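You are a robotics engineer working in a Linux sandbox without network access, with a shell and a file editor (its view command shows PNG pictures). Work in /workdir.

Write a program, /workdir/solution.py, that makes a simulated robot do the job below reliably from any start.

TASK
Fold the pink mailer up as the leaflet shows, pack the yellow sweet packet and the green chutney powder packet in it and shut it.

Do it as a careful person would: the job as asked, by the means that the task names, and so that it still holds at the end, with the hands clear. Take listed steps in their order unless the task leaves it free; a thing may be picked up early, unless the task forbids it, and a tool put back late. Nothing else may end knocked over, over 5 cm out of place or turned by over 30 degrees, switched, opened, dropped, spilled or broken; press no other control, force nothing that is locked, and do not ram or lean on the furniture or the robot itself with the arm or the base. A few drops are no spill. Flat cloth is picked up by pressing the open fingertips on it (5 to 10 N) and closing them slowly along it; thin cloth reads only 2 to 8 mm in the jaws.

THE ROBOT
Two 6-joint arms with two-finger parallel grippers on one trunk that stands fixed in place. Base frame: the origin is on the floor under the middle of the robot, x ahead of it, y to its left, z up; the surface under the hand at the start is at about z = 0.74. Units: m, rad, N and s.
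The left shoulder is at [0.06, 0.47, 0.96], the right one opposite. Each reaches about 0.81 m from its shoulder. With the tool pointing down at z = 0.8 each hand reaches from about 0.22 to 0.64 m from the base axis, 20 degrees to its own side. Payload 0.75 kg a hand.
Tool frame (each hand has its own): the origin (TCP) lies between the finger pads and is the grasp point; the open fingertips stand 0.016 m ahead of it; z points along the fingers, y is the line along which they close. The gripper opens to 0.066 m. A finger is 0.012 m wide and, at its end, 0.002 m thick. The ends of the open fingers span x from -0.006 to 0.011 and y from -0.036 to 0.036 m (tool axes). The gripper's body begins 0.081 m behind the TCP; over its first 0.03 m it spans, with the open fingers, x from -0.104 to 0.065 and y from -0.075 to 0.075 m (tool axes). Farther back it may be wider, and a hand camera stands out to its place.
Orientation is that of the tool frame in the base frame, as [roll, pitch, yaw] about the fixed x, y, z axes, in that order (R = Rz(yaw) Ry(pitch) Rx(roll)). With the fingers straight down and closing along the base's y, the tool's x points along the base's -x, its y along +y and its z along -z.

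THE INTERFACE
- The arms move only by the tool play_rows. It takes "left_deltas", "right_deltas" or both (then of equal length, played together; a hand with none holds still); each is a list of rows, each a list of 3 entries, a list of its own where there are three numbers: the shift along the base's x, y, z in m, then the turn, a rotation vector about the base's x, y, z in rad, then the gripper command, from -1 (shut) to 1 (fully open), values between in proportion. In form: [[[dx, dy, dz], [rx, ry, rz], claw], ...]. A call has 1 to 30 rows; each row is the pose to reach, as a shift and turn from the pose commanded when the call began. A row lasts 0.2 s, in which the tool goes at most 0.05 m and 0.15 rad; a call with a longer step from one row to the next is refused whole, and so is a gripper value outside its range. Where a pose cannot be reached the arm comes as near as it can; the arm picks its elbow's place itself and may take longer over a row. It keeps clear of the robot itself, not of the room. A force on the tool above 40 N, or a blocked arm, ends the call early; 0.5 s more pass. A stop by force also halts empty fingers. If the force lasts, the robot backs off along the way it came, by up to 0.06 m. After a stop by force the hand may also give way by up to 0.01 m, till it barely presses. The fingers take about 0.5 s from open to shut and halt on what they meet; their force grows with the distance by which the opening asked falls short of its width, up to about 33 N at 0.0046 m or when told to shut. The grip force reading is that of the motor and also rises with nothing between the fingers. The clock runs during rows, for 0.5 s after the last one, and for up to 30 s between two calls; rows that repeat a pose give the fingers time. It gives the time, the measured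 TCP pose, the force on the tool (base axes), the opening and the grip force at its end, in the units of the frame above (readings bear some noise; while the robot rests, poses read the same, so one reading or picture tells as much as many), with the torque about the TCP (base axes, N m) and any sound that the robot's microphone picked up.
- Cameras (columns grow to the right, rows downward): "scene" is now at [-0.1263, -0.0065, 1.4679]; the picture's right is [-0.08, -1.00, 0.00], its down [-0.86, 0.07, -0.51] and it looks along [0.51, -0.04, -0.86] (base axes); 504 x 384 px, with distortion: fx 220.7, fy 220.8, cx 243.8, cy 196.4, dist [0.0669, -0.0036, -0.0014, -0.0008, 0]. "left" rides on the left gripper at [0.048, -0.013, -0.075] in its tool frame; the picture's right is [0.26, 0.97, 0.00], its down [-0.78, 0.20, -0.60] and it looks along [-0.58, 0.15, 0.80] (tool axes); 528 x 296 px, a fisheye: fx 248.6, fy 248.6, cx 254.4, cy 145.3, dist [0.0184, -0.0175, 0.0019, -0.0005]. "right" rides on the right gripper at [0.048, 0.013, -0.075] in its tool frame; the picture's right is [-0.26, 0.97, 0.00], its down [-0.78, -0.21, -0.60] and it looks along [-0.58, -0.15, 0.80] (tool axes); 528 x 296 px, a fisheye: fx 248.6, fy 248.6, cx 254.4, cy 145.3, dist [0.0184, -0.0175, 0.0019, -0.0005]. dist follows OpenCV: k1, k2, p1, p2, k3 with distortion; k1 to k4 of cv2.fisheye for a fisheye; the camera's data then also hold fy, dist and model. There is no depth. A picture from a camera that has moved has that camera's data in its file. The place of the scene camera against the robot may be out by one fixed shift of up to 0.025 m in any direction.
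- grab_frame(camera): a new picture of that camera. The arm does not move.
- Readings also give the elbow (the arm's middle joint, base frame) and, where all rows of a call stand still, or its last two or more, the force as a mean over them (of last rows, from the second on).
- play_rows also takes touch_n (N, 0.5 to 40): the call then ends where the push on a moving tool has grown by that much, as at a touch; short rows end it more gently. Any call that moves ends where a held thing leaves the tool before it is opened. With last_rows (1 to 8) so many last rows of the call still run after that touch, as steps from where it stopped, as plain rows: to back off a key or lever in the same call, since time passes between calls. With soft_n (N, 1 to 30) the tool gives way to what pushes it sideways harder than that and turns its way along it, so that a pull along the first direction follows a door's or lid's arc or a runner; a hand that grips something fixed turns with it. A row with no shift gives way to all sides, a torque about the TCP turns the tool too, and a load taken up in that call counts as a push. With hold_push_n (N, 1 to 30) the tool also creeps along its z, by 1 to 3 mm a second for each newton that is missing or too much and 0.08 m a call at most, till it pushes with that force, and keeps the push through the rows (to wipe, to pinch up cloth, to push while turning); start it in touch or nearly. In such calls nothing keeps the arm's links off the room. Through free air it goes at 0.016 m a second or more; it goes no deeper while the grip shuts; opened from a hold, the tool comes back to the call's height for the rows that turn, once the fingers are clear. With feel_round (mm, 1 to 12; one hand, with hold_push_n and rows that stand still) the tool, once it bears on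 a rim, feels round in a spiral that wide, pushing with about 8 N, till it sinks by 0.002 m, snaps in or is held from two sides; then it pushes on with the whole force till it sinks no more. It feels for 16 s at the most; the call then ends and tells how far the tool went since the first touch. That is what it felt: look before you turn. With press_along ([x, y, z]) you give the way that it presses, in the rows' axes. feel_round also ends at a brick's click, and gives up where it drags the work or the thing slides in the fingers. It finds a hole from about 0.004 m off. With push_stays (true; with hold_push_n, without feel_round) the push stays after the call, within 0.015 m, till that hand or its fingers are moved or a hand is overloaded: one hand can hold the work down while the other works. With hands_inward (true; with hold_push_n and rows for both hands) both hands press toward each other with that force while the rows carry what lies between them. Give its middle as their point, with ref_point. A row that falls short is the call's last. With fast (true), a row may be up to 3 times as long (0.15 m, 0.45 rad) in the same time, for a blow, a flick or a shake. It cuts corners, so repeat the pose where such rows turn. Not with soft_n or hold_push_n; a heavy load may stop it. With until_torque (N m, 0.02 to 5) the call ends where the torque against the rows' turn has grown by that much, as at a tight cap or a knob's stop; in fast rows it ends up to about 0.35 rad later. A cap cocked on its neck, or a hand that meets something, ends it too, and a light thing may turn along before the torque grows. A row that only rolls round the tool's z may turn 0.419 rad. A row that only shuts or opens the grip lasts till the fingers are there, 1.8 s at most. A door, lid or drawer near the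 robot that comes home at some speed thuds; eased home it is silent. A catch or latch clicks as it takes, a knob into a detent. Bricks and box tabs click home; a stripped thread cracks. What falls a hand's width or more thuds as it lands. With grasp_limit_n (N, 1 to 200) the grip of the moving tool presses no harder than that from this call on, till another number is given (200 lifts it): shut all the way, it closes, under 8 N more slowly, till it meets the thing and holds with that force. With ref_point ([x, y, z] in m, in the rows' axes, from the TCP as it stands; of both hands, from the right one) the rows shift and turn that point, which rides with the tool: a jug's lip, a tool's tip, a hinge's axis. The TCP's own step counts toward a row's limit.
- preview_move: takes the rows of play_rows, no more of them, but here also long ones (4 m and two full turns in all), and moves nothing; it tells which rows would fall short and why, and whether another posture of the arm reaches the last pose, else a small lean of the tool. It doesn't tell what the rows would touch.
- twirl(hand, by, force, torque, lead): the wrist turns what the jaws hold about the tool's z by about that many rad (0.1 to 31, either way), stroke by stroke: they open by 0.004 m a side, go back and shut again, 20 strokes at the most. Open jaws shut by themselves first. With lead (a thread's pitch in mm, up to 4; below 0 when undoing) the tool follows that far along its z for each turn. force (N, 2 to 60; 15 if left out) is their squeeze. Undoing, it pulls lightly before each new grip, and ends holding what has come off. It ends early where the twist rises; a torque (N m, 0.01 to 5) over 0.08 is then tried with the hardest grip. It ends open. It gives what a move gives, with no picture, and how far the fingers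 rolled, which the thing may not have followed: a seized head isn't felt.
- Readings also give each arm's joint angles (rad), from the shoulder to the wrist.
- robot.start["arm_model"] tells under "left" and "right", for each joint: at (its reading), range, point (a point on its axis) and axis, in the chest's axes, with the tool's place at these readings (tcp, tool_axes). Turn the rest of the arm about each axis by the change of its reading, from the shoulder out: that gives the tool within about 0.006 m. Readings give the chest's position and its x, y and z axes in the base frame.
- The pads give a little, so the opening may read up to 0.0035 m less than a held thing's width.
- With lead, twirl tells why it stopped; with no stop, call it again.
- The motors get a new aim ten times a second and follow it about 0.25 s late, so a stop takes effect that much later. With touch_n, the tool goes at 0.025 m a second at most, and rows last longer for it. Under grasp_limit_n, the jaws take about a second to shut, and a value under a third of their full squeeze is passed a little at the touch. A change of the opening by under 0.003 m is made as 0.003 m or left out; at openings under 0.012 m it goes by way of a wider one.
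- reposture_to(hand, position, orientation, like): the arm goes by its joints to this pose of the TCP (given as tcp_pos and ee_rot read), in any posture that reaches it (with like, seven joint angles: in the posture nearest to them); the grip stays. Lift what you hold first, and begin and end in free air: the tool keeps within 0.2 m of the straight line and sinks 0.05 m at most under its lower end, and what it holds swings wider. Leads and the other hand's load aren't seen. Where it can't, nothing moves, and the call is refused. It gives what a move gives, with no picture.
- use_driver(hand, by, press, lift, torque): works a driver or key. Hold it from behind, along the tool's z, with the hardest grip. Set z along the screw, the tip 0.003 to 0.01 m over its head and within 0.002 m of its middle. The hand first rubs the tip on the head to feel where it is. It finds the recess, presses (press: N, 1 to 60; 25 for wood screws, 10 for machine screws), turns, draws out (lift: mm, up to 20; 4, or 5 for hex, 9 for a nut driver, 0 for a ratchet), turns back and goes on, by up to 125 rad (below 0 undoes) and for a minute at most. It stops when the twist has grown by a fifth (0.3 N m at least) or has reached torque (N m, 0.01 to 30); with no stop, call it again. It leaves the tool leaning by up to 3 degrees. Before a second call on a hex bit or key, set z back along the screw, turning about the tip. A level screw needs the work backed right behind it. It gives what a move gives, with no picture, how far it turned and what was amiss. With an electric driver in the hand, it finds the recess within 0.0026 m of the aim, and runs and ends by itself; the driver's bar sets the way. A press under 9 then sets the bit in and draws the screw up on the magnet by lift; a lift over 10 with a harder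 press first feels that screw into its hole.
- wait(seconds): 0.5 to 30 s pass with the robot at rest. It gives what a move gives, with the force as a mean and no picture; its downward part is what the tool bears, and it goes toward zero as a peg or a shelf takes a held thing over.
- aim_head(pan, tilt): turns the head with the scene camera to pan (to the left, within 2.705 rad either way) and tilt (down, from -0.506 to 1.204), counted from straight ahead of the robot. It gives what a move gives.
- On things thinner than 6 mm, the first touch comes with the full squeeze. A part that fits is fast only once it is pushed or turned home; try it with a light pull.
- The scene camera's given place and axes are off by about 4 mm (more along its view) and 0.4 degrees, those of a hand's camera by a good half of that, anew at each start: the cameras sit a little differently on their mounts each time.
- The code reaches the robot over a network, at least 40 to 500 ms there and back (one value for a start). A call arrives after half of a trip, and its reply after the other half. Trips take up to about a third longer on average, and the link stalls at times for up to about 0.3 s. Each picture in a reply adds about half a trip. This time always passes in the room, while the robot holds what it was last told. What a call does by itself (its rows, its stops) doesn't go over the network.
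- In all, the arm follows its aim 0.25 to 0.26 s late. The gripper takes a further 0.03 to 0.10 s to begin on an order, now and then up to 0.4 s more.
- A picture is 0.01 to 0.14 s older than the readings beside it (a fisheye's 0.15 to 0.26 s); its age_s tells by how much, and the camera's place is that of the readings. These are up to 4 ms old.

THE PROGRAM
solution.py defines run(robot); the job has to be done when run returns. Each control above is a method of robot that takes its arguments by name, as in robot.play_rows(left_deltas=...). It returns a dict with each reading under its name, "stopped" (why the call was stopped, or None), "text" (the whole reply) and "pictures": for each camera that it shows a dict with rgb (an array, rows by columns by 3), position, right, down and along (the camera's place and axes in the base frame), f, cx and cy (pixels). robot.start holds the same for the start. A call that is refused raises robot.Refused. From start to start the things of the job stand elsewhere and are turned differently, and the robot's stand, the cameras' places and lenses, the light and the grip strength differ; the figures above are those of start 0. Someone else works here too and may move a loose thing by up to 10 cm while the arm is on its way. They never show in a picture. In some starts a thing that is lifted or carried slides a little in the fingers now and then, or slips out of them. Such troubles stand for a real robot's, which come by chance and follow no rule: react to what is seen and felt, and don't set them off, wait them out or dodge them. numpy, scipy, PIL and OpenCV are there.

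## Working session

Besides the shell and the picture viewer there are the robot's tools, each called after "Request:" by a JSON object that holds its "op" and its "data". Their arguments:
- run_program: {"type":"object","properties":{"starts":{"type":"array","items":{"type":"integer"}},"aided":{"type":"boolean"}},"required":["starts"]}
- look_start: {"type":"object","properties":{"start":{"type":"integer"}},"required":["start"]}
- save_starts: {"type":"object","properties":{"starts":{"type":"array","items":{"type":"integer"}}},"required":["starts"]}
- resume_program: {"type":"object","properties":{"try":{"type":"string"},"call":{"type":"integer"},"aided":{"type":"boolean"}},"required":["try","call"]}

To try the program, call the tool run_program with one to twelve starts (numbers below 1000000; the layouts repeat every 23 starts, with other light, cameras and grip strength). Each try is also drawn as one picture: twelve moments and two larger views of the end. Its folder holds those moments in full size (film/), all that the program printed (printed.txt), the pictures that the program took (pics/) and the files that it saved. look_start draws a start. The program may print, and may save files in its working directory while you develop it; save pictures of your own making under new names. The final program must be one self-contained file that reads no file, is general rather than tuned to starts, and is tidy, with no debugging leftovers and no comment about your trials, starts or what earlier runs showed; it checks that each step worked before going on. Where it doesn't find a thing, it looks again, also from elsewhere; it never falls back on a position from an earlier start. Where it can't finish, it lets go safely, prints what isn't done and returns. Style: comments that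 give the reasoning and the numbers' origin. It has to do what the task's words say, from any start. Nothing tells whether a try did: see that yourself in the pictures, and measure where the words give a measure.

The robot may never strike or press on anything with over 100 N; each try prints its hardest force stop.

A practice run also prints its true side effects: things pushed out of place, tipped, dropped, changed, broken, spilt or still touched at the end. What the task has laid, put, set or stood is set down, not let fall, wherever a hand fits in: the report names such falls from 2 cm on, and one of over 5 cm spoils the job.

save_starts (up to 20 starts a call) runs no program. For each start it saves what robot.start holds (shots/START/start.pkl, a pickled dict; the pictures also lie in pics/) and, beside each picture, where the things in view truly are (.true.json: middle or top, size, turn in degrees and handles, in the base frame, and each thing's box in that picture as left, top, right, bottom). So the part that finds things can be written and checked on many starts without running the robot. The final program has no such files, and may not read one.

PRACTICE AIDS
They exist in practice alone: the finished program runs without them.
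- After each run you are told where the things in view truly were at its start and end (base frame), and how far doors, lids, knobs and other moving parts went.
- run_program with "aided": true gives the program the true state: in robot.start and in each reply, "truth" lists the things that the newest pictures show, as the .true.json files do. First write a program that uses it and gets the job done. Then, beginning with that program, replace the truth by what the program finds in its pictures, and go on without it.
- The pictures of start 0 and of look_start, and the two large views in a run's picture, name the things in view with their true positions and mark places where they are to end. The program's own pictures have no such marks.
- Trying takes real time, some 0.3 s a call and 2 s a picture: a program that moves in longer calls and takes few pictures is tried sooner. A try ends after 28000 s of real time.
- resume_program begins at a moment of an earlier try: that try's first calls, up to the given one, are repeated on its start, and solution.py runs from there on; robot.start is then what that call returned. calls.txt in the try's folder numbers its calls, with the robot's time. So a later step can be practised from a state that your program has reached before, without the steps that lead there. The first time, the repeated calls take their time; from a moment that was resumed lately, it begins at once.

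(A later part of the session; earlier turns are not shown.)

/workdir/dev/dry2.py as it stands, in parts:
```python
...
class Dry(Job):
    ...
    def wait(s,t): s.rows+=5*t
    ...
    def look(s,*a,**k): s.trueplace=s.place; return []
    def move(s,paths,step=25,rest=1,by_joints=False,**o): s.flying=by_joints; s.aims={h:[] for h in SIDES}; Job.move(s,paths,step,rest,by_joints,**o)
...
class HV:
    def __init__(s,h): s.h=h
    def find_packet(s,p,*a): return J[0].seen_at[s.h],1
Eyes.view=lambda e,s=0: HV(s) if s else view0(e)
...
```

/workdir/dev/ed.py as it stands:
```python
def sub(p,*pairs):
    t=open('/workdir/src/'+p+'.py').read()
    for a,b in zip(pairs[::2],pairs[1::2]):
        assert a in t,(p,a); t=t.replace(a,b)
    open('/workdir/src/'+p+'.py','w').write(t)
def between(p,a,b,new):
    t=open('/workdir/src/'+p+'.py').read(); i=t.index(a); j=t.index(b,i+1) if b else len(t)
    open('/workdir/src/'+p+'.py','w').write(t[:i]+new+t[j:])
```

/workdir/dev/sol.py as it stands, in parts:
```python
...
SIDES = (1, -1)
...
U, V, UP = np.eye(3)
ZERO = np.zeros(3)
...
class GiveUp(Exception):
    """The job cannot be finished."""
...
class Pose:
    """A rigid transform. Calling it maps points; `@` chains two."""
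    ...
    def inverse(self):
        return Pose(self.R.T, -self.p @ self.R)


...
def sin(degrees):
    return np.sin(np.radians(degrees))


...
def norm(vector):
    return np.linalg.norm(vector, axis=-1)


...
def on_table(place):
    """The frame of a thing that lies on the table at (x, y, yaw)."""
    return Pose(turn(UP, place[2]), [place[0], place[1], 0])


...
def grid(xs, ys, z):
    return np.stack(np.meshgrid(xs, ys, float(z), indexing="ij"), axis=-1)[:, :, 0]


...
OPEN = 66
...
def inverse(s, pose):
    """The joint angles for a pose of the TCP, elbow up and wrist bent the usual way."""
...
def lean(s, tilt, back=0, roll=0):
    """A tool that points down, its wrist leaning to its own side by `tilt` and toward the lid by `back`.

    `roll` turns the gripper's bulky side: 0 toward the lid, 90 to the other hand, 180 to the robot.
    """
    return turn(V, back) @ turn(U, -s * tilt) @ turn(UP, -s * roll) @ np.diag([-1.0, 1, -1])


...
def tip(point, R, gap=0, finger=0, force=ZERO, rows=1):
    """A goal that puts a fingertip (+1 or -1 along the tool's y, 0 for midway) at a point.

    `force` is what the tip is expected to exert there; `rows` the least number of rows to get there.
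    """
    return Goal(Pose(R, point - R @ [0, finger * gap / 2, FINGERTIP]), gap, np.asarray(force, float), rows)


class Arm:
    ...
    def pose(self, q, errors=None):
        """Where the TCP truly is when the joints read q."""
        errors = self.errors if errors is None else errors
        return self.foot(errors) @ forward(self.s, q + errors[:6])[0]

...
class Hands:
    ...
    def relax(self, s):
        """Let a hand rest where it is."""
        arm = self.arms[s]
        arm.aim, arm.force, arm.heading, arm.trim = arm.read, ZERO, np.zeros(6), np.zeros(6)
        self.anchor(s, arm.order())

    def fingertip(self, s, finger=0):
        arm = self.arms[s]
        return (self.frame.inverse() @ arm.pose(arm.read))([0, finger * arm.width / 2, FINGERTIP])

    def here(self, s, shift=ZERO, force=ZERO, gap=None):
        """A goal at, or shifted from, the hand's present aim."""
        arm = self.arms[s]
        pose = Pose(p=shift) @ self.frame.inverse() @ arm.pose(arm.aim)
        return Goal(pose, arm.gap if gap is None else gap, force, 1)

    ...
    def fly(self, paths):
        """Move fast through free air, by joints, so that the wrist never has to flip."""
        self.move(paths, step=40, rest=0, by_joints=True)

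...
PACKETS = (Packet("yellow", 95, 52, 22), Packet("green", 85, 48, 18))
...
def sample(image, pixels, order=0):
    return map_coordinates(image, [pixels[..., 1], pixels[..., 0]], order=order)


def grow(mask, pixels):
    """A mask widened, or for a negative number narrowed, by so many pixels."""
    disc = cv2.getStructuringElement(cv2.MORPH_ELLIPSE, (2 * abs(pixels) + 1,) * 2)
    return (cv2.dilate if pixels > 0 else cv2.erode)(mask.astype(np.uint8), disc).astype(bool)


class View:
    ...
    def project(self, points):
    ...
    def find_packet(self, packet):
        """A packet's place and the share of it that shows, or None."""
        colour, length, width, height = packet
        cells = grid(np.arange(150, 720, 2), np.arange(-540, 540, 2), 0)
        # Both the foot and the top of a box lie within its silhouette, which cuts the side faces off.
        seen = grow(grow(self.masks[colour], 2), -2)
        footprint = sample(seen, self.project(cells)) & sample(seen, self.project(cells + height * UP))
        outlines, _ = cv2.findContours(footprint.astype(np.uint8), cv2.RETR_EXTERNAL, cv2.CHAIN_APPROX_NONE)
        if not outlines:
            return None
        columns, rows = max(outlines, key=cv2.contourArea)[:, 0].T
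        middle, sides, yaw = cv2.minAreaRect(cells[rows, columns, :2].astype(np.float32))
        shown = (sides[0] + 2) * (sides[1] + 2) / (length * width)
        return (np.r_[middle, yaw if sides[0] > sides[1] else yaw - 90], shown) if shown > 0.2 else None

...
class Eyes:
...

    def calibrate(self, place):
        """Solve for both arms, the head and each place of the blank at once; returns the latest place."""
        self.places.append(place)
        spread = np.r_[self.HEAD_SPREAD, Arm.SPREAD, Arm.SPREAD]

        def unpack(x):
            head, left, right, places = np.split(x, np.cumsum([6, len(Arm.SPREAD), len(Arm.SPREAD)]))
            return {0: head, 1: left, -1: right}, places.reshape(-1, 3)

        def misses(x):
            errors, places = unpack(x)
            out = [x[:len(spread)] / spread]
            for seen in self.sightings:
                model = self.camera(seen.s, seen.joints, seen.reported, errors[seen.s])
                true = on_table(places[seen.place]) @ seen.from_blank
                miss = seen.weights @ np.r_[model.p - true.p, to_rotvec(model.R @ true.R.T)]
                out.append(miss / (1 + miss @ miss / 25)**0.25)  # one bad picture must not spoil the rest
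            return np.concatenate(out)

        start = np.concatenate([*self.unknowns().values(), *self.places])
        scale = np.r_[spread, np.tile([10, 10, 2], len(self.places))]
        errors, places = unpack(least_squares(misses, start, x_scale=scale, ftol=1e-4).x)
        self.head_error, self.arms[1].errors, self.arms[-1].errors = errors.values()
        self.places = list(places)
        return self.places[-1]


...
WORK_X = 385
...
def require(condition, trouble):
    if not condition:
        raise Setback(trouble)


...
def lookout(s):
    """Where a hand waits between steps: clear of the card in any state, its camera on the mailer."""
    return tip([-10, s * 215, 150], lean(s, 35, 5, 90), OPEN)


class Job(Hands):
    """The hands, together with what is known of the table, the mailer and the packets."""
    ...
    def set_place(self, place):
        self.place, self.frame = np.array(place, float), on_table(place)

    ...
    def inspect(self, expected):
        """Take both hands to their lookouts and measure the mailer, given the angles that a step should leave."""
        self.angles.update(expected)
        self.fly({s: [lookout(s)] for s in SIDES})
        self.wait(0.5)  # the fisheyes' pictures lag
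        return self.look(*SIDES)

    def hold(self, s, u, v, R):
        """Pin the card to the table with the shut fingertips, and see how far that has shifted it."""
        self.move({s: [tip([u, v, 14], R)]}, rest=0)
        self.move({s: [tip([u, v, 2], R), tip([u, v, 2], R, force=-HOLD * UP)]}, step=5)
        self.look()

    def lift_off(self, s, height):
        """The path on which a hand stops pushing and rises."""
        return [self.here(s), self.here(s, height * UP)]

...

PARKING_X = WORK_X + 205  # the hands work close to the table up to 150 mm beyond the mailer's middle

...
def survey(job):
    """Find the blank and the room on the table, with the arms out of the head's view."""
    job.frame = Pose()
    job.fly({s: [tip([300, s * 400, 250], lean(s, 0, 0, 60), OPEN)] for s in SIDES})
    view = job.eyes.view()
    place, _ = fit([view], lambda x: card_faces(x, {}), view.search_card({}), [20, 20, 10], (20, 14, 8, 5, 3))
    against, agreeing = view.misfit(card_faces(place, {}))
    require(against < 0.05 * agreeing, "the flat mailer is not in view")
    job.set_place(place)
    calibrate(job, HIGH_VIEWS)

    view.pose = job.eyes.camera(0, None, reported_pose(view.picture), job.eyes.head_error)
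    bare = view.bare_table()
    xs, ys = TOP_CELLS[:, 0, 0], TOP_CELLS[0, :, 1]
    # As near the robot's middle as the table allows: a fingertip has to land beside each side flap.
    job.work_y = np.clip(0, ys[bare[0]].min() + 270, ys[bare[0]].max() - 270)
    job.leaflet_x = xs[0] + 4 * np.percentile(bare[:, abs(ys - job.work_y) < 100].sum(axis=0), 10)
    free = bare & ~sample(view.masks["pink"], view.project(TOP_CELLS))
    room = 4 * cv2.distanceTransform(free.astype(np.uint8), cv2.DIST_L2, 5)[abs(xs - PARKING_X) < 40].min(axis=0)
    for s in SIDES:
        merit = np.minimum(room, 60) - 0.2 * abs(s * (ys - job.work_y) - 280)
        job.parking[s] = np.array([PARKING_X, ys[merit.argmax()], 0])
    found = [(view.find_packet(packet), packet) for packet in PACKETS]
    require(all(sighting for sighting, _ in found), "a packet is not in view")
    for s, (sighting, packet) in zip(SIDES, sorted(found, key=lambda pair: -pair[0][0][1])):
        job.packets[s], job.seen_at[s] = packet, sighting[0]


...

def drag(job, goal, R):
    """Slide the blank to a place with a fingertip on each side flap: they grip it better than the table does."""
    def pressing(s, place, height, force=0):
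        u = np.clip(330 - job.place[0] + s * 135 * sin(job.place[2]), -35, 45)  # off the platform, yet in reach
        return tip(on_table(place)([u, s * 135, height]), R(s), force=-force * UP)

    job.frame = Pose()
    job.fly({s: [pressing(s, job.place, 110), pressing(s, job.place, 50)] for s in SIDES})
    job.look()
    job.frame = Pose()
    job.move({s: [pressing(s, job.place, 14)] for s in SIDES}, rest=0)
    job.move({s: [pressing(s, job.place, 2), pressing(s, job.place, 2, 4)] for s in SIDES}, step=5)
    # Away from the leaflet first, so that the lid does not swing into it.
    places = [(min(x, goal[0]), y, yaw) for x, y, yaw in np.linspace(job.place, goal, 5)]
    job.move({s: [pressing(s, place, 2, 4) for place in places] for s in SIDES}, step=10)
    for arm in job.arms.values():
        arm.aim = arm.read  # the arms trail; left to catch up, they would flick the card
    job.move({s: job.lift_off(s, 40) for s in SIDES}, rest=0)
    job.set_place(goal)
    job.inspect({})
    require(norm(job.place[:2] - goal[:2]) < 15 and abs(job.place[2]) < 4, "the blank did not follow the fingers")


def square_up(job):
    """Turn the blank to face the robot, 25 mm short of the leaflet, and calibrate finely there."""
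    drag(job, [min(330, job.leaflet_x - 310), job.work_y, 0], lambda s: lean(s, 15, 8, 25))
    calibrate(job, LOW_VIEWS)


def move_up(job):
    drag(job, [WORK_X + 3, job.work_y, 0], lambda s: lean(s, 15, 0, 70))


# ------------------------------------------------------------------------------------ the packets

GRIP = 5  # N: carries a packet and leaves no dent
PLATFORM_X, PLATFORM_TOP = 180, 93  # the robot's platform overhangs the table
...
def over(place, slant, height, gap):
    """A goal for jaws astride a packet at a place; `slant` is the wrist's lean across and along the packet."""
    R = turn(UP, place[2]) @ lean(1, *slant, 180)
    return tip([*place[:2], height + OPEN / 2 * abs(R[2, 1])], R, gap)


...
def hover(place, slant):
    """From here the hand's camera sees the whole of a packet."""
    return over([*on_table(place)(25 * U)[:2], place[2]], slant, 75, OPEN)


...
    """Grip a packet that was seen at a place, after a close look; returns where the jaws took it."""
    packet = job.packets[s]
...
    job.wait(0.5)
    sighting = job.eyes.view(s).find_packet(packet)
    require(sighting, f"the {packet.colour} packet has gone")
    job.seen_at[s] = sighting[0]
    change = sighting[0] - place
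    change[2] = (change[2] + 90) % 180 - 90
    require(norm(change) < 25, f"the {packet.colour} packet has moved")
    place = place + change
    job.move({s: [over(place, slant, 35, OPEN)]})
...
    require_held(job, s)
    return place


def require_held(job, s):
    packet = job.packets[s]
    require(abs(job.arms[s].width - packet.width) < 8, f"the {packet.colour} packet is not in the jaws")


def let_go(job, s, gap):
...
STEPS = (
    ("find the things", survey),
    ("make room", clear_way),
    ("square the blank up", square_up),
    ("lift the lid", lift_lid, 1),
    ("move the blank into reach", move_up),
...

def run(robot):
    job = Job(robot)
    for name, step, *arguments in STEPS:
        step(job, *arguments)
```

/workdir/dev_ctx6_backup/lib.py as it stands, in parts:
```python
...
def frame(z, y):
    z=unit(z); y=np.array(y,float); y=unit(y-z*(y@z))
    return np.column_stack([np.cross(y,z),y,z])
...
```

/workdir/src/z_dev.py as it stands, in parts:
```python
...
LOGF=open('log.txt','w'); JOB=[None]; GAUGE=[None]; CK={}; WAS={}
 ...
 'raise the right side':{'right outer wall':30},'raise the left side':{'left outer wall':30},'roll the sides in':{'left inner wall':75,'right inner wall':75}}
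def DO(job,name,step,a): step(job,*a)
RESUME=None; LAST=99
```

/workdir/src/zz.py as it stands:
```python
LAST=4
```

View /workdir/runs/054_start2/film.png

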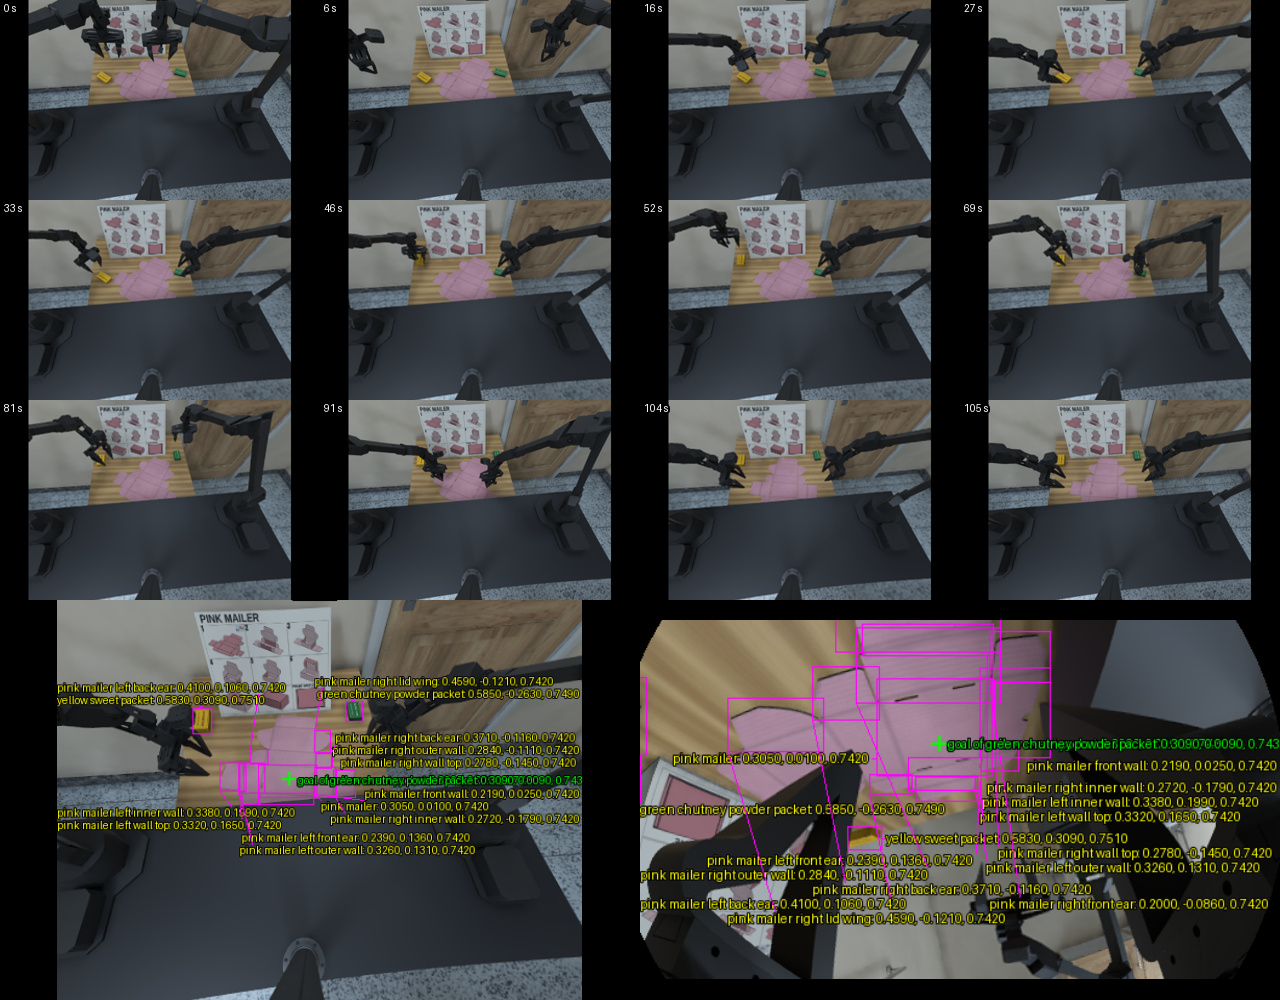

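```bash
cd /workdir && python3 - <<'EOF'
import sys,re; sys.path.insert(0,'dev')
from ed import *
between('g_setup','def drag(','def square_up','''def drag(job, goal, R):
    """Slide the blank toward a place with a fingertip on each side flap: they grip it better than the table does."""
    def spot(s, place, height=2):
        u = np.clip(330 - job.place[0] + s * 135 * sin(job.place[2]), -35, 45)  # off the platform, yet in reach
        return on_table(place)([u, s * 135, height])

    def pulling(s, before, after):
        way = spot(s, after) - spot(s, before)
        return tip(spot(s, after), R(s), force=7 * (TABLE_FRICTION * way / (norm(way) + 1) - UP))

    job.frame = Pose()
    job.fly({s: [tip(spot(s, job.place, height), R(s)) for height in (110, 30)] for s in SIDES})
    job.look()
    job.frame = Pose()
    job.move({s: [tip(spot(s, job.place, 14), R(s))] for s in SIDES}, rest=0)
    job.move({s: [tip(spot(s, job.place), R(s)), pulling(s, job.place, job.place)] for s in SIDES}, step=5)
    # Away from the leaflet first, so that the lid does not swing into it.
    places = [job.place] + [(min(x, goal[0]), y, yaw) for x, y, yaw in np.linspace(job.place, goal, 5)]
    job.move({s: [pulling(s, *stage) for stage in zip(places, places[1:])] for s in SIDES}, step=10)
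    for arm in job.arms.values():
        arm.aim = arm.read  # the arms trail; left to catch up, they would flick the card
    job.move({s: job.lift_off(s, 40) for s in SIDES}, rest=0)
    job.set_place(goal)
    job.inspect({})


def bring(job, x, R):
    """Drag the blank till it faces the robot at x."""
    goal = np.array([x, job.work_y, 0])
    for _ in range(3):
        if (abs(job.place - goal) > [7, 12, 2.5]).any():
            drag(job, goal, R)
    require((abs(job.place - goal) < [12, 20, 5]).all(), "the blank does not follow the fingers")


''')
sub('g_setup','drag(job, [min(330, job.leaflet_x - 310), job.work_y, 0], ','bring(job, min(330, job.leaflet_x - 310), ','drag(job, [WORK_X + 3, job.work_y, 0], ','bring(job, WORK_X, ',
'PARKING_X =','TABLE_FRICTION = 0.3\nPARKING_X =','''    job.frame = Pose()
    job.fly({s: [tip([300, s * 400, 250], lean(s, 0, 0, 60), OPEN)] for s in SIDES})
''','''    job.step_aside()
''')
between('g_setup','    found = [','\n\ndef calibrate','''    found = sorted(((job.locate(packet, view), packet) for packet in PACKETS), key=lambda pair: -pair[0][1])
    for s, (place, packet) in zip(SIDES, found):
        job.packets[s], job.seen_at[s] = packet, place
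''')
sub('f_job','''    def hold(self''','''    def step_aside(self):
        """Take the arms out of the head's view of the table."""
        goals = {s: tip([300, s * 400, 250], lean(s, 0, 0, 60), OPEN) for s in SIDES}
        self.fly({s: [goal._replace(pose=self.frame.inverse() @ goal.pose)] for s, goal in goals.items()})

    def locate(self, packet, *at_hand):
        """A packet's place, from the first view that shows most of it, or else from the best one."""
        def views():
            yield from at_hand
            yield self.eyes.view()
            self.step_aside()
            yield from (self.eyes.view(s) for s in (0, *SIDES))
            self.fly({s: [lookout(s)] for s in SIDES})
            yield from (self.eyes.view(s) for s in (0, *SIDES))

        best = None, 0
        for view in views():
            best = max(best, view.find_packet(packet), key=lambda sighting: sighting[1])
            if best[1] > 0.7:
                break
        require(best[1], f"the {packet.colour} packet is nowhere to be seen")
        return best[0]

    def withdraw(self):
        """Let go and take both hands back to their lookouts, wherever a step has left them."""
        for s in SIDES:
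            self.relax(s)
        if self.place is None:
            return
        self.set_place(self.place)
        for s, arm in self.arms.items():
            if norm(self.here(s).pose.p - lookout(s).pose.p) > 30:
                gap = min(OPEN, arm.width + 8)
                back = -70 * self.here(s).pose.R[:, 2]
                up = max(0, 130 - (self.fingertip(s) + back)[2]) * UP
                self.move({s: [self.here(s, shift, gap=gap)._replace(rows=3) for shift in (ZERO, back, back + up)]},
                          step=15, grasp_limit_n=200)
                self.fly({s: [lookout(s)]})

    def hold(self''')
sub('d_see','''        if not outlines:
            return None
''','''        if not outlines:
            return None, 0
''','return (np.r_[middle, yaw if sides[0] > sides[1] else yaw - 90], shown) if shown > 0.2 else None','return np.r_[middle, yaw if sides[0] > sides[1] else yaw - 90], shown if shown > 0.2 else 0',
'the share of it that shows, or None.','the share of it that shows.')
between('h_packets','def pick(','def require_held','''def pick(job, s, place, slant):
    """Grip a packet that was seen at a place, after a close look; returns where the jaws took it."""
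    packet = job.packets[s]
    job.fly({s: [over(place, slant, 115, OPEN), hover(place, slant)]})
    job.wait(0.5)
    seen, shown = job.eyes.view(s).find_packet(packet)
    require(shown > 0.7, f"the {packet.colour} packet has gone")
    change = seen - place
    change[2] = (change[2] + 90) % 180 - 90
    require(norm(change) < 25, f"the {packet.colour} packet has moved")
    place = place + change
    job.move({s: [over(place, slant, packet.height + 8, OPEN)]}, rest=2)
    # A last look at the half of the top that the camera still sees: someone may have moved it meanwhile.
    view = job.eyes.view(s)
    top = grid(np.linspace(-0.4, 0, 9) * packet.length, np.linspace(-0.4, 0.4, 9) * packet.width, packet.height)
    covered = sample(grow(view.masks[packet.colour], 4), view.project(on_table(place)(top)))
    require(covered.mean() > 0.9, f"the {packet.colour} packet has moved")
    job.move({s: [over(place, slant, 4.5, OPEN)]}, step=12)
    job.move({s: [over(place, slant, 4.5, 0)]}, rest=6, grasp_limit_n=GRIP)
    require_held(job, s)
    return place


''')
between('k_run','def run(',None,'''def attempt(job, name, step, arguments):
    """Do a step; after a setback, get clear, look at everything anew and try again."""
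    for job.setbacks in range(4):
        try:
            if job.setbacks:
                job.withdraw()
                if job.packets:
                    job.look(*SIDES)
                for s, packet in job.packets.items():
                    job.seen_at[s] = job.locate(packet)
            return step(job, *arguments)
        except Setback as trouble:
            print(f"Trying to {name}: {trouble}.")
    raise GiveUp(name)


def run(robot):
    job = Job(robot)
    for name, step, *arguments in STEPS:
        attempt(job, name, step, arguments)
''')
sub('z_dev','def DO(job,name,step,a): step(job,*a)','''def DO(job,name,step,a): attempt(job,name,step,a) if step.__name__ in RETRY else step(job,*a)
RETRY=('survey','clear_way','square_up','move_up','pack')
import builtins
def print(*a,**k):
    builtins.print(*a,**k)
    if 'file' not in k: builtins.print('PRINT',*a,file=LOGF,flush=True)''')
t=open('dev/dry2.py').read()
t=t.replace("    def find_packet(s,p,*a)","    masks={c:np.ones((9,9),bool) for c in('yellow','green')}\n    def project(s,P): return np.ones(P.shape[:-1]+(2,))\n    def find_packet(s,p,*a)"); open('dev/dry2.py','w').write(t)
EOF
echo "LAST=99" > src/zz.py; ./mk2 z_dev zz; python3 dev/dry2.py "[2,9]" 0 5
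```

```text
== 2 [327.  21. -32.] 0.0 611.9776154052004 [np.float64(308.0), np.float64(-280.0)]
~ park:1007<clear_way:1015 R.sing:-2
== 9 [240.  86.  -8.] 0.0 596 [np.float64(376.0), np.float64(-220.0)]
```

Request:
{"op": "run_program", "data": {"starts": [11,10,2,19,9,7], "aided": true}}

```text
start 11: the program ran to its end; ended at 178 s after 104 calls; force stops 0; side effects: sweet box is still touched; picture: runs/055_start11/film.png
truly, at the start (base frame, m): pink mailer middle [0.293, -0.042, 0.741], turned -71.0 degrees; yellow sweet packet middle [0.453, 0.183, 0.751], turned -15.0 degrees; pink mailer inside top [0.296, -0.041, 0.743], turned -71.0 degrees; green chutney powder packet middle [0.235, -0.332, 0.749], turned 50.0 degrees; pink mailer left back ear middle [0.339, 0.092, 0.741], turned to 0.0 degrees (shut 90.0, open 0.0); pink mailer left outer wall middle [0.253, 0.074, 0.741], turned to -0.0 degrees (shut 90.0, open 0.0); pink mailer back wall middle [0.376, -0.014, 0.741], turned to -0.0 degrees (shut 90.0, open 0.0); pink mailer left lid wing middle [0.425, 0.111, 0.741], turned to 0.0 degrees (shut 90.0, open 0.0); pink mailer left wall top middle [0.242, 0.107, 0.741], turned to 0.0 degrees (shut 90.0, open 0.0); pink mailer lid middle [0.458, 0.014, 0.741], turned to -0.0 degrees (shut 90.0, open 0.0); pink mailer left inner wall middle [0.231, 0.139, 0.741], turned to 0.0 degrees (shut 90.0, open 0.0); pink mailer right inner wall middle [0.354, -0.224, 0.741], turned to 0.0 degrees (shut 90.0, open 0.0); pink mailer right wall top middle [0.343, -0.191, 0.741], turned to 0.0 degrees (shut 90.0, open 0.0); pink mailer right outer wall middle [0.332, -0.158, 0.741], turned to -0.0 degrees (shut 90.0, open 0.0);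 pink mailer left front ear middle [0.175, 0.037, 0.741], turned to -0.0 degrees (shut 90.0, open 0.0); pink mailer right back ear middle [0.411, -0.121, 0.741], turned to 0.0 degrees (shut 90.0, open 0.0)
truly, at the end (base frame, m): pink mailer middle [0.3, -0.012, 0.741], turned -88.0 degrees; yellow sweet packet middle [0.592, 0.224, 0.751], turned 0.0 degrees; pink mailer inside top [0.304, -0.012, 0.743], turned -88.0 degrees; green chutney powder packet middle [0.59, -0.313, 0.749], turned 179.0 degrees; pink mailer left lid wing middle [0.472, 0.095, 0.746], turned to 12.4 degrees (shut 90.0, open 0.0); pink mailer front wall middle [0.212, -0.014, 0.742], turned to 0.0 degrees (shut 90.0, open 0.0); pink mailer right outer wall middle [0.303, -0.134, 0.742], turned to 0.0 degrees (shut 90.0, open 0.0); pink mailer back wall middle [0.388, -0.009, 0.741], turned to 0.0 degrees (shut 90.0, open 0.0); pink mailer left back ear middle [0.383, 0.103, 0.742], turned to 0.0 degrees (shut 90.0, open 0.0); pink mailer right front ear middle [0.216, -0.127, 0.742], turned to 0.0 degrees (shut 90.0, open 0.0); pink mailer right back ear middle [0.389, -0.122, 0.742], turned to 0.0 degrees (shut 90.0, open 0.0); pink mailer right wall top middle [0.304, -0.169, 0.742], turned to 0.2 degrees (shut 90.0, open 0.0); pink mailer left outer wall middle [0.296, 0.111, 0.742], turned to 0.0 degrees (shut 90.0, open 0.0); pink mailer lid middle [0.474, -0.007, 0.741], turned to -0.0 degrees (shut 90.0, open 0.0); pink mailer left front ear middle [0.21, 0.098, 0.742], turned to 0.0 degrees (shut 90.0, open 0.0); pink mailer right inner wall middle [0.305, -0.203, 0.742], turned to -0.0 degrees (shut 90.0, open 0.0)
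truly, parts that move: pink mailer left back ear turns from 90 (shut) to 0 (open) degrees: 0 at the start, 0 to 0 on the way, 0 at the end; pink mailer left outer wall turns from 90 (shut) to 0 (open) degrees: -0 at the start, -0 to -0 on the way, 0 at the end; pink mailer back wall turns from 90 (shut) to 0 (open) degrees: -0 at the start, -0 to -0 on the way, 0 at the end; pink mailer left lid wing turns from 90 (shut) to 0 (open) degrees: 0 at the start, 0 to 32.8 on the way, 12.4 at the end; pink mailer left wall top turns from 90 (shut) to 0 (open) degrees: 0 at the start, 0 to 0.2 on the way, 0.2 at the end; pink mailer lid turns from 90 (shut) to 0 (open) degrees: -0 at the start, -0 to -0 on the way, -0 at the end; pink mailer left inner wall turns from 90 (shut) to 0 (open) degrees: 0 at the start, 0 to 0 on the way, -0 at the end; pink mailer right inner wall turns from 90 (shut) to 0 (open) degrees: 0 at the start, 0 to 0 on the way, -0 at the end
FAILED 3 lift the lid a pose is out of reach

start 10: the program ran to its end; ended at 361 s after 191 calls; force stops 0; side effects: sweet box is still touched; picture: runs/055_start10/film.png
truly, at the start (base frame, m): pink mailer middle [0.34, 0.121, 0.741], turned -67.0 degrees; yellow sweet packet middle [0.287, 0.404, 0.751], turned -135.0 degrees; pink mailer inside top [0.343, 0.123, 0.743], turned -67.0 degrees; green chutney powder packet middle [0.303, -0.111, 0.749], turned 85.0 degrees; pink mailer left lid wing middle [0.46, 0.285, 0.741], turned to 0.0 degrees (shut 90.0, open 0.0); pink mailer left back ear middle [0.375, 0.259, 0.741], turned to 0.0 degrees (shut 90.0, open 0.0); pink mailer left inner wall middle [0.264, 0.297, 0.741], turned to 0.0 degrees (shut 90.0, open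 0.0); pink mailer right front ear middle [0.304, -0.016, 0.741], turned to -0.0 degrees (shut 90.0, open 0.0); pink mailer left wall top middle [0.278, 0.266, 0.741], turned to 0.0 degrees (shut 90.0, open 0.0); pink mailer front wall middle [0.259, 0.087, 0.741], turned to 0.0 degrees (shut 90.0, open 0.0); pink mailer left outer wall middle [0.291, 0.234, 0.741], turned to -0.0 degrees (shut 90.0, open 0.0); pink mailer right outer wall middle [0.388, 0.009, 0.741], turned to -0.0 degrees (shut 90.0, open 0.0); pink mailer right wall top middle [0.402, -0.023, 0.741], turned to 0.0 degrees (shut 90.0, open 0.0); pink mailer right inner wall middle [0.415, -0.055, 0.741], turned to 0.0 degrees (shut 90.0, open 0.0); pink mailer lid middle [0.5, 0.19, 0.741], turned to -0.0 degrees (shut 90.0, open 0.0); pink mailer right back ear middle [0.464, 0.052, 0.741], turned to 0.0 degrees (shut 90.0, open 0.0)
truly, at the end (base frame, m): pink mailer middle [0.38, 0.05, 0.741], turned -87.0 degrees; yellow sweet packet middle [0.591, 0.355, 0.751], turned 0.0 degrees; pink mailer inside top [0.384, 0.05, 0.743], turned -87.0 degrees; green chutney powder packet middle [0.59, -0.178, 0.749], turned -180.0 degrees; pink mailer front wall middle [0.318, 0.047, 0.772], turned to 80.4 degrees (shut 90.0, open 0.0); pink mailer left front ear middle [0.3, 0.155, 0.769], turned to -31.1 degrees (shut 90.0, open 0.0); pink mailer back wall middle [0.435, 0.053, 0.773], turned to 92.4 degrees (shut 90.0, open 0.0); pink mailer right outer wall middle [0.386, -0.073, 0.742], turned to 0.0 degrees (shut 90.0, open 0.0); pink mailer right front ear middle [0.311, -0.063, 0.769], turned to -31.1 degrees (shut 90.0, open 0.0); pink mailer left wall top middle [0.372, 0.207, 0.742], turned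 to 0.4 degrees (shut 90.0, open 0.0); pink mailer left inner wall middle [0.37, 0.241, 0.742], turned to -0.0 degrees (shut 90.0, open 0.0); pink mailer left outer wall middle [0.374, 0.172, 0.742], turned to 0.0 degrees (shut 90.0, open 0.0); pink mailer right back ear middle [0.451, -0.057, 0.772], turned to -25.6 degrees (shut 90.0, open 0.0); pink mailer lid middle [0.431, 0.052, 0.859], turned to 0.2 degrees (shut 90.0, open 0.0); pink mailer right wall top middle [0.388, -0.107, 0.742], turned to 1.1 degrees (shut 90.0, open 0.0); pink mailer right lid wing middle [0.436, -0.05, 0.86], turned to 0.1 degrees (shut 90.0, open 0.0)
truly, parts that move: pink mailer left lid wing turns from 90 (shut) to 0 (open) degrees: 0 at the start, 0 to 33 on the way, 11.2 at the end; pink mailer left back ear turns from 90 (shut) to 0 (open) degrees: 0 at the start, -51.8 to 0.1 on the way, -21.3 at the end; pink mailer left inner wall turns from 90 (shut) to 0 (open) degrees: 0 at the start, 0 to 0 on the way, -0 at the end; pink mailer right front ear turns from 90 (shut) to 0 (open) degrees: -0 at the start, -59.8 to 23.7 on the way, -31.1 at the end; pink mailer left wall top turns from 90 (shut) to 0 (open) degrees: 0 at the start, 0 to 0.4 on the way, 0.4 at the end; pink mailer front wall turns from 90 (shut) to 0 (open) degrees: 0 at the start, 0 to 155.4 on the way, 80.4 at the end; pink mailer left outer wall turns from 90 (shut) to 0 (open) degrees: -0 at the start, -0 to 0.7 on the way, 0 at the end; pink mailer right outer wall turns from 90 (shut) to 0 (open) degrees: -0 at the start, -2.9 to -0 on the way, 0 at the end
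FAILED 7 fold the left ears a pose is out of reach

start 2: the program ran to its end; ended at 735 s after 309 calls; force stops 1, the hardest at 43 N; side effects: sweet box right side is still touched; sweet box left side is still touched; sweet box right inner is still touched; sweet box left inner is still touched; picture: runs/055_start2/film.png
truly, at the start (base frame, m): pink mailer middle [0.318, 0.007, 0.741], turned -122.0 degrees; yellow sweet packet middle [0.423, 0.277, 0.751], turned 49.0 degrees; pink mailer inside top [0.321, 0.005, 0.743], turned -122.0 degrees; green chutney powder packet middle [0.418, -0.259, 0.749], turned 66.0 degrees; pink mailer left front ear middle [0.304, 0.148, 0.741], turned to -0.0 degrees (shut 90.0, open 0.0); pink mailer left outer wall middle [0.383, 0.111, 0.741], turned to -0.0 degrees (shut 90.0, open 0.0); pink mailer left wall top middle [0.401, 0.141, 0.741], turned to 0.0 degrees (shut 90.0, open 0.0); pink mailer right outer wall middle [0.253, -0.097, 0.741], turned to -0.0 degrees (shut 90.0, open 0.0); pink mailer left inner wall middle [0.419, 0.17, 0.741], turned to 0.0 degrees (shut 90.0, open 0.0); pink mailer right wall top middle [0.235, -0.127, 0.741], turned to 0.0 degrees (shut 90.0, open 0.0); pink mailer right back ear middle [0.332, -0.134, 0.741], turned to 0.0 degrees (shut 90.0, open 0.0); pink mailer front wall middle [0.244, 0.053, 0.741], turned to 0.0 degrees (shut 90.0, open 0.0); pink mailer right inner wall middle [0.217, -0.156, 0.741], turned to 0.0 degrees (shut 90.0, open 0.0); pink mailer right front ear middle [0.185, -0.043, 0.741], turned to -0.0 degrees (shut 90.0, open 0.0); pink mailer left back ear middle [0.451, 0.057, 0.741], turned to 0.0 degrees (shut 90.0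, open 0.0); pink mailer back wall middle [0.393, -0.039, 0.741], turned to -0.0 degrees (shut 90.0, open 0.0)
truly, at the end (base frame, m): pink mailer middle [0.326, -0.003, 0.862], turned -89.0 degrees; yellow sweet packet middle [0.582, 0.31, 0.751], turned -180.0 degrees; pink mailer inside top [0.331, -0.003, 0.863], turned -89.0 degrees; green chutney powder packet middle [0.586, -0.265, 0.749], turned -180.0 degrees; pink mailer left inner wall middle [0.331, 0.08, 0.896], turned to 107.6 degrees (shut 90.0, open 0.0); pink mailer left outer wall middle [0.331, 0.088, 0.894], turned to 89.6 degrees (shut 90.0, open 0.0); pink mailer right inner wall middle [0.335, -0.087, 0.895], turned to 108.5 degrees (shut 90.0, open 0.0); pink mailer right outer wall middle [0.335, -0.094, 0.892], turned to 89.7 degrees (shut 90.0, open 0.0); pink mailer right back ear middle [0.37, -0.09, 0.887], turned to 89.5 degrees (shut 90.0, open 0.0); pink mailer left wall top middle [0.337, 0.085, 0.925], turned to 69.0 degrees (shut 90.0, open 0.0); pink mailer right front ear middle [0.299, -0.091, 0.901], turned to 89.6 degrees (shut 90.0, open 0.0); pink mailer right wall top middle [0.341, -0.091, 0.924], turned to 70.4 degrees (shut 90.0, open 0.0); pink mailer front wall middle [0.273, -0.004, 0.904], turned to 81.5 degrees (shut 90.0, open 0.0); pink mailer back wall middle [0.392, -0.002, 0.881], turned to 82.8 degrees (shut 90.0, open 0.0); pink mailer left lid wing middle [0.413, 0.1, 0.965], turned to 12.7 degrees (shut 90.0, open 0.0); pink mailer right lid wing middle [0.422, -0.104, 0.962], turned to 0.3 degrees (shut 90.0, open 0.0)
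truly, parts that move: pink mailer left front ear turns from 90 (shut) to 0 (open) degrees: -0 at the start, -44.4 to 154.7 on the way, 89.4 at the end; pink mailer left outer wall turns from 90 (shut) to 0 (open) degrees: -0 at the start, -0 to 90.5 on the way, 89.6 at the end; pink mailer left wall top turns from 90 (shut) to 0 (open) degrees: 0 at the start, 0 to 76.6 on the way, 69 at the end; pink mailer right outer wall turns from 90 (shut) to 0 (open) degrees: -0 at the start, -2 to 90.5 on the way, 89.7 at the end; pink mailer left inner wall turns from 90 (shut) to 0 (open) degrees: 0 at the start, 0 to 111.2 on the way, 107.6 at the end; pink mailer right wall top turns from 90 (shut) to 0 (open) degrees: 0 at the start, 0 to 77.2 on the way, 70.4 at the end; pink mailer right back ear turns from 90 (shut) to 0 (open) degrees: 0 at the start, -53.9 to 141.6 on the way, 89.5 at the end; pink mailer front wall turns from 90 (shut) to 0 (open) degrees: 0 at the start, 0 to 151.1 on the way, 81.5 at the end
FAILED 11 roll the sides in stopped in row 13 (left hand): the force on the tool passed its limit at 43 N (the readings are from after the stop); the commanded pose is now the measured one

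start 19: the program ran to its end; ended at 120 s after 84 calls; force stops 0; side effects: none; picture: runs/055_start19/film.png
truly, at the start (base frame, m): pink mailer middle [0.31, -0.066, 0.741], turned -71.0 degrees; yellow sweet packet middle [0.584, 0.202, 0.751], turned 71.0 degrees; pink mailer inside top [0.314, -0.065, 0.743], turned -71.0 degrees; green chutney powder packet middle [0.597, -0.267, 0.749], turned -38.0 degrees; pink mailer right inner wall middle [0.372, -0.248, 0.741], turned to 0.0 degrees (shut 90.0, open 0.0); pink mailer right wall top middle [0.361, -0.215, 0.741], turned to 0.0 degrees (shut 90.0, open 0.0); pink mailer right outer wall middle [0.35, -0.182, 0.741], turned to -0.0 degrees (shut 90.0, open 0.0); pink mailer left back ear middle [0.356, 0.068, 0.741], turned to 0.0 degrees (shut 90.0, open 0.0); pink mailer right back ear middle [0.429, -0.145, 0.741], turned to 0.0 degrees (shut 90.0, open 0.0); pink mailer left wall top middle [0.259, 0.082, 0.741], turned to 0.0 degrees (shut 90.0, open 0.0); pink mailer left inner wall middle [0.248, 0.115, 0.741], turned to 0.0 degrees (shut 90.0, open 0.0); pink mailer right front ear middle [0.265, -0.201, 0.741], turned to -0.0 degrees (shut 90.0, open 0.0); pink mailer left outer wall middle [0.271, 0.049, 0.741], turned to -0.0 degrees (shut 90.0, open 0.0); pink mailer left lid wing middle [0.442, 0.087, 0.741], turned to 0.0 degrees (shut 90.0, open 0.0); pink mailer back wall middle [0.394, -0.038, 0.741], turned to -0.0 degrees (shut 90.0, open 0.0); pink mailer right lid wing middle [0.509, -0.107, 0.741], turned to 0.0 degrees (shut 90.0, open 0.0)
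truly, at the end (base frame, m): pink mailer middle [0.31, -0.066, 0.741], turned -71.0 degrees; yellow sweet packet middle [0.584, 0.202, 0.751], turned 71.0 degrees; pink mailer inside top [0.314, -0.065, 0.743], turned -71.0 degrees; green chutney powder packet middle [0.597, -0.267, 0.749], turned -38.0 degrees; pink mailer right inner wall middle [0.372, -0.248, 0.741], turned to 0.0 degrees (shut 90.0, open 0.0); pink mailer right front ear middle [0.265, -0.201, 0.741], turned to -0.0 degrees (shut 90.0, open 0.0); pink mailer right wall top middle [0.361, -0.215, 0.741], turned to 0.0 degrees (shut 90.0, open 0.0); pink mailer right outer wall middle [0.35, -0.182, 0.741], turned to -0.0 degrees (shut 90.0, open 0.0); pink mailer left inner wall middle [0.248, 0.115, 0.741], turned to 0.0 degrees (shut 90.0, open 0.0); pink mailer left wall top middle [0.259, 0.082, 0.741], turned to 0.0 degrees (shut 90.0, open 0.0); pink mailer left back ear middle [0.356, 0.068, 0.741], turned to 0.0 degrees (shut 90.0, open 0.0); pink mailer left outer wall middle [0.271, 0.049, 0.741], turned to -0.0 degrees (shut 90.0, open 0.0); pink mailer right back ear middle [0.429, -0.145, 0.741], turned to 0.0 degrees (shut 90.0, open 0.0); pink mailer left lid wing middle [0.442, 0.087, 0.741], turned to 0.0 degrees (shut 90.0, open 0.0); pink mailer front wall middle [0.227, -0.095, 0.741], turned to 0.0 degrees (shut 90.0, open 0.0); pink mailer left front ear middle [0.192, 0.012, 0.741], turned to -0.0 degrees (shut 90.0, open 0.0)
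truly, parts that move: pink mailer right inner wall turns from 90 (shut) to 0 (open) degrees: 0 at the start, 0 to 0 on the way, 0 at the end; pink mailer right wall top turns from 90 (shut) to 0 (open) degrees: 0 at the start, 0 to 0 on the way, 0 at the end; pink mailer right outer wall turns from 90 (shut) to 0 (open) degrees: -0 at the start, -0 to -0 on the way, -0 at the end; pink mailer left back ear turns from 90 (shut) to 0 (open) degrees: 0 at the start, 0 to 0 on the way, 0 at the end; pink mailer right back ear turns from 90 (shut) to 0 (open) degrees: 0 at the start, 0 to 0 on the way, 0 at the end; pink mailer left wall top turns from 90 (shut) to 0 (open) degrees: 0 at the start, 0 to 0 on the way, 0 at the end; pink mailer left inner wall turns from 90 (shut) to 0 (open) degrees: 0 at the start, 0 to 0 on the way, 0 at the end; pink mailer right front ear turns from 90 (shut) to 0 (open) degrees: -0 at the start, -0 to -0 on the way, -0 at the end
Trying to find the things: the blank's outline is unclear.
Trying to find the things: the blank's outline is unclear.
Trying to find the things: the blank's outline is unclear.
Trying to find the things: the blank's outline is unclear.
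FAILED 0 find the things find the things

start 9: the program ran to its end; ended at 559 s after 240 calls; force stops 0; side effects: none; picture: runs/055_start9/film.png
truly, at the start (base frame, m): pink mailer middle [0.254, 0.083, 0.741], turned -98.0 degrees; yellow sweet packet middle [0.389, 0.328, 0.751], turned 18.0 degrees; pink mailer inside top [0.258, 0.083, 0.743], turned -98.0 degrees; green chutney powder packet middle [0.392, -0.147, 0.749], turned 76.0 degrees; pink mailer left inner wall middle [0.282, 0.273, 0.741], turned to 0.0 degrees (shut 90.0, open 0.0); pink mailer right back ear middle [0.323, -0.041, 0.741], turned to 0.0 degrees (shut 90.0, open 0.0); pink mailer right outer wall middle [0.236, -0.038, 0.741], turned to -0.0 degrees (shut 90.0, open 0.0); pink mailer left wall top middle [0.277, 0.239, 0.741], turned to 0.0 degrees (shut 90.0, open 0.0); pink mailer left back ear middle [0.356, 0.182, 0.741], turned to 0.0 degrees (shut 90.0, open 0.0); pink mailer right wall top middle [0.231, -0.072, 0.741], turned to 0.0 degrees (shut 90.0, open 0.0); pink mailer back wall middle [0.341, 0.07, 0.741], turned to -0.0 degrees (shut 90.0, open 0.0); pink mailer left lid wing middle [0.442, 0.159, 0.741], turned to 0.0 degrees (shut 90.0, open 0.0); pink mailer right inner wall middle [0.226, -0.106, 0.741], turned to 0.0 degrees (shut 90.0, open 0.0); pink mailer left outer wall middle [0.272, 0.205, 0.741], turned to -0.0 degrees (shut 90.0, open 0.0); pink mailer right lid wing middle [0.412, -0.044, 0.741], turned to 0.0 degrees (shut 90.0, open 0.0); pink mailer right front ear middle [0.152, -0.015, 0.741], turned to -0.0 degrees (shut 90.0, open 0.0)
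truly, at the end (base frame, m): pink mailer middle [0.393, 0.015, 0.741], turned -84.0 degrees; yellow sweet packet middle [0.595, 0.371, 0.751], turned -180.0 degrees; pink mailer inside top [0.397, 0.016, 0.743], turned -84.0 degrees; green chutney powder packet middle [0.594, -0.221, 0.749], turned -180.0 degrees; pink mailer left lid wing middle [0.443, 0.124, 0.86], turned to 10.6 degrees (shut 90.0, open 0.0); pink mailer left inner wall middle [0.373, 0.206, 0.742], turned to -0.0 degrees (shut 90.0, open 0.0); pink mailer right inner wall middle [0.413, -0.175, 0.742], turned to -0.0 degrees (shut 90.0, open 0.0); pink mailer right lid wing middle [0.469, -0.08, 0.859], turned to -0.8 degrees (shut 90.0, open 0.0); pink mailer left wall top middle [0.377, 0.172, 0.742], turned to 0.3 degrees (shut 90.0, open 0.0); pink mailer right wall top middle [0.41, -0.141, 0.742], turned to 0.9 degrees (shut 90.0, open 0.0); pink mailer left back ear middle [0.418, 0.109, 0.773], turned to 82.0 degrees (shut 90.0, open 0.0); pink mailer right front ear middle [0.364, -0.075, 0.776], turned to 91.7 degrees (shut 90.0, open 0.0); pink mailer left outer wall middle [0.38, 0.137, 0.742], turned to 0.4 degrees (shut 90.0, open 0.0); pink mailer left front ear middle [0.346, 0.098, 0.776], turned to 90.1 degrees (shut 90.0, open 0.0); pink mailer right outer wall middle [0.406, -0.106, 0.742], turned to 0.0 degrees (shut 90.0, open 0.0); pink mailer right back ear middle [0.475, -0.086, 0.771], turned to -29.5 degrees (shut 90.0, open 0.0)
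truly, parts that move: pink mailer left inner wall turns from 90 (shut) to 0 (open) degrees: 0 at the start, 0 to 0 on the way, -0 at the end; pink mailer right back ear turns from 90 (shut) to 0 (open) degrees: 0 at the start, -53.9 to 0 on the way, -29.5 at the end; pink mailer right outer wall turns from 90 (shut) to 0 (open) degrees: -0 at the start, -0.1 to 0.1 on the way, 0 at the end; pink mailer left wall top turns from 90 (shut) to 0 (open) degrees: 0 at the start, 0 to 0.3 on the way, 0.3 at the end; pink mailer left back ear turns from 90 (shut) to 0 (open) degrees: 0 at the start, -51.6 to 138.1 on the way, 82 at the end; pink mailer right wall top turns from 90 (shut) to 0 (open) degrees: 0 at the start, 0 to 1.2 on the way, 0.9 at the end; pink mailer back wall turns from 90 (shut) to 0 (open) degrees: -0 at the start, -0 to 154.7 on the way, 85.8 at the end; pink mailer left lid wing turns from 90 (shut) to 0 (open) degrees: 0 at the start, 0 to 34.4 on the way, 10.6 at the end
BAD 8 fold the right ears [('right back ear', -29.5)]

start 7: the program ran to its end; ended at 853 s after 403 calls; force stops 0; side effects: none; picture: runs/055_start7/film.png
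truly, at the start (base frame, m): pink mailer middle [0.377, -0.113, 0.741], turned -96.0 degrees; yellow sweet packet middle [0.333, 0.194, 0.751], turned 15.0 degrees; pink mailer inside top [0.381, -0.114, 0.743], turned -96.0 degrees; green chutney powder packet middle [0.47, -0.327, 0.749], turned -63.0 degrees; pink mailer left inner wall middle [0.396, 0.077, 0.741], turned to 0.0 degrees (shut 90.0, open 0.0); pink mailer left wall top middle [0.393, 0.043, 0.741], turned to 0.0 degrees (shut 90.0, open 0.0); pink mailer left outer wall middle [0.389, 0.009, 0.741], turned to -0.0 degrees (shut 90.0, open 0.0); pink mailer left front ear middle [0.302, 0.007, 0.741], turned to -0.0 degrees (shut 90.0, open 0.0); pink mailer left back ear middle [0.475, -0.01, 0.741], turned to 0.0 degrees (shut 90.0, open 0.0); pink mailer front wall middle [0.29, -0.105, 0.741], turned to 0.0 degrees (shut 90.0, open 0.0); pink mailer back wall middle [0.465, -0.122, 0.741], turned to -0.0 degrees (shut 90.0, open 0.0); pink mailer right inner wall middle [0.359, -0.304, 0.741], turned to 0.0 degrees (shut 90.0, open 0.0); pink mailer left lid wing middle [0.561, -0.028, 0.741], turned to 0.0 degrees (shut 90.0, open 0.0); pink mailer right wall top middle [0.362, -0.27, 0.741], turned to 0.0 degrees (shut 90.0, open 0.0); pink mailer right back ear middle [0.453, -0.234, 0.741], turned to 0.0 degrees (shut 90.0, open 0.0); pink mailer right outer wall middle [0.366, -0.235, 0.741], turned to -0.0 degrees (shut 90.0, open 0.0)
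truly, at the end (base frame, m): pink mailer left wall top middle [0.39, 0.088, 0.804], turned to 90.8 degrees (shut 90.0, open 0.0); pink mailer right wall top middle [0.39, -0.087, 0.805], turned to 88.6 degrees (shut 90.0, open 0.0); pink mailer left outer wall middle [0.39, 0.091, 0.773], turned to 89.6 degrees (shut 90.0, open 0.0); pink mailer right outer wall middle [0.39, -0.091, 0.773], turned to 89.6 degrees (shut 90.0, open 0.0); pink mailer left inner wall middle [0.39, 0.084, 0.773], turned to 88.6 degrees (shut 90.0, open 0.0); pink mailer right inner wall middle [0.39, -0.084, 0.774], turned to 90.7 degrees (shut 90.0, open 0.0); pink mailer lid middle [0.39, 0.0, 0.802], turned to 91.2 degrees (shut 90.0, open 0.0); pink mailer front wall middle [0.333, 0.0, 0.773], turned to 89.2 degrees (shut 90.0, open 0.0); leaflet middle [0.81, -0.1, 0.873], turned -89.0 degrees
truly, parts that move: pink mailer left inner wall turns from 90 (shut) to 0 (open) degrees: 0 at the start, 0 to 109.4 on the way, 88.6 at the end; pink mailer left wall top turns from 90 (shut) to 0 (open) degrees: 0 at the start, 0 to 97.9 on the way, 90.8 at the end; pink mailer left outer wall turns from 90 (shut) to 0 (open) degrees: -0 at the start, -0 to 90.5 on the way, 89.6 at the end; pink mailer left front ear turns from 90 (shut) to 0 (open) degrees: -0 at the start, -59.9 to 151.9 on the way, 89.5 at the end; pink mailer left back ear turns from 90 (shut) to 0 (open) degrees: 0 at the start, -52.1 to 142 on the way, 89.5 at the end; pink mailer front wall turns from 90 (shut) to 0 (open) degrees: 0 at the start, 0 to 155.3 on the way, 89.2 at the end; pink mailer back wall turns from 90 (shut) to 0 (open) degrees: -0 at the start, -0 to 154.8 on the way, 91.2 at the end; pink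 mailer right inner wall turns from 90 (shut) to 0 (open) degrees: 0 at the start, 0 to 109.5 on the way, 90.7 at the end
Trying to make room: the yellow packet has moved.
done {'liw': 89, 'lwt': 91, 'low': 90, 'lfe': 90, 'lbe': 90, 'fw': 89, 'bw': 91, 'riw': 91, 'lw': 89, 'rwt': 89, 'rbe': 90, 'row': 90, 'rfe': 90, 'rw': 89, 'l': 91, 'f': 88}
```

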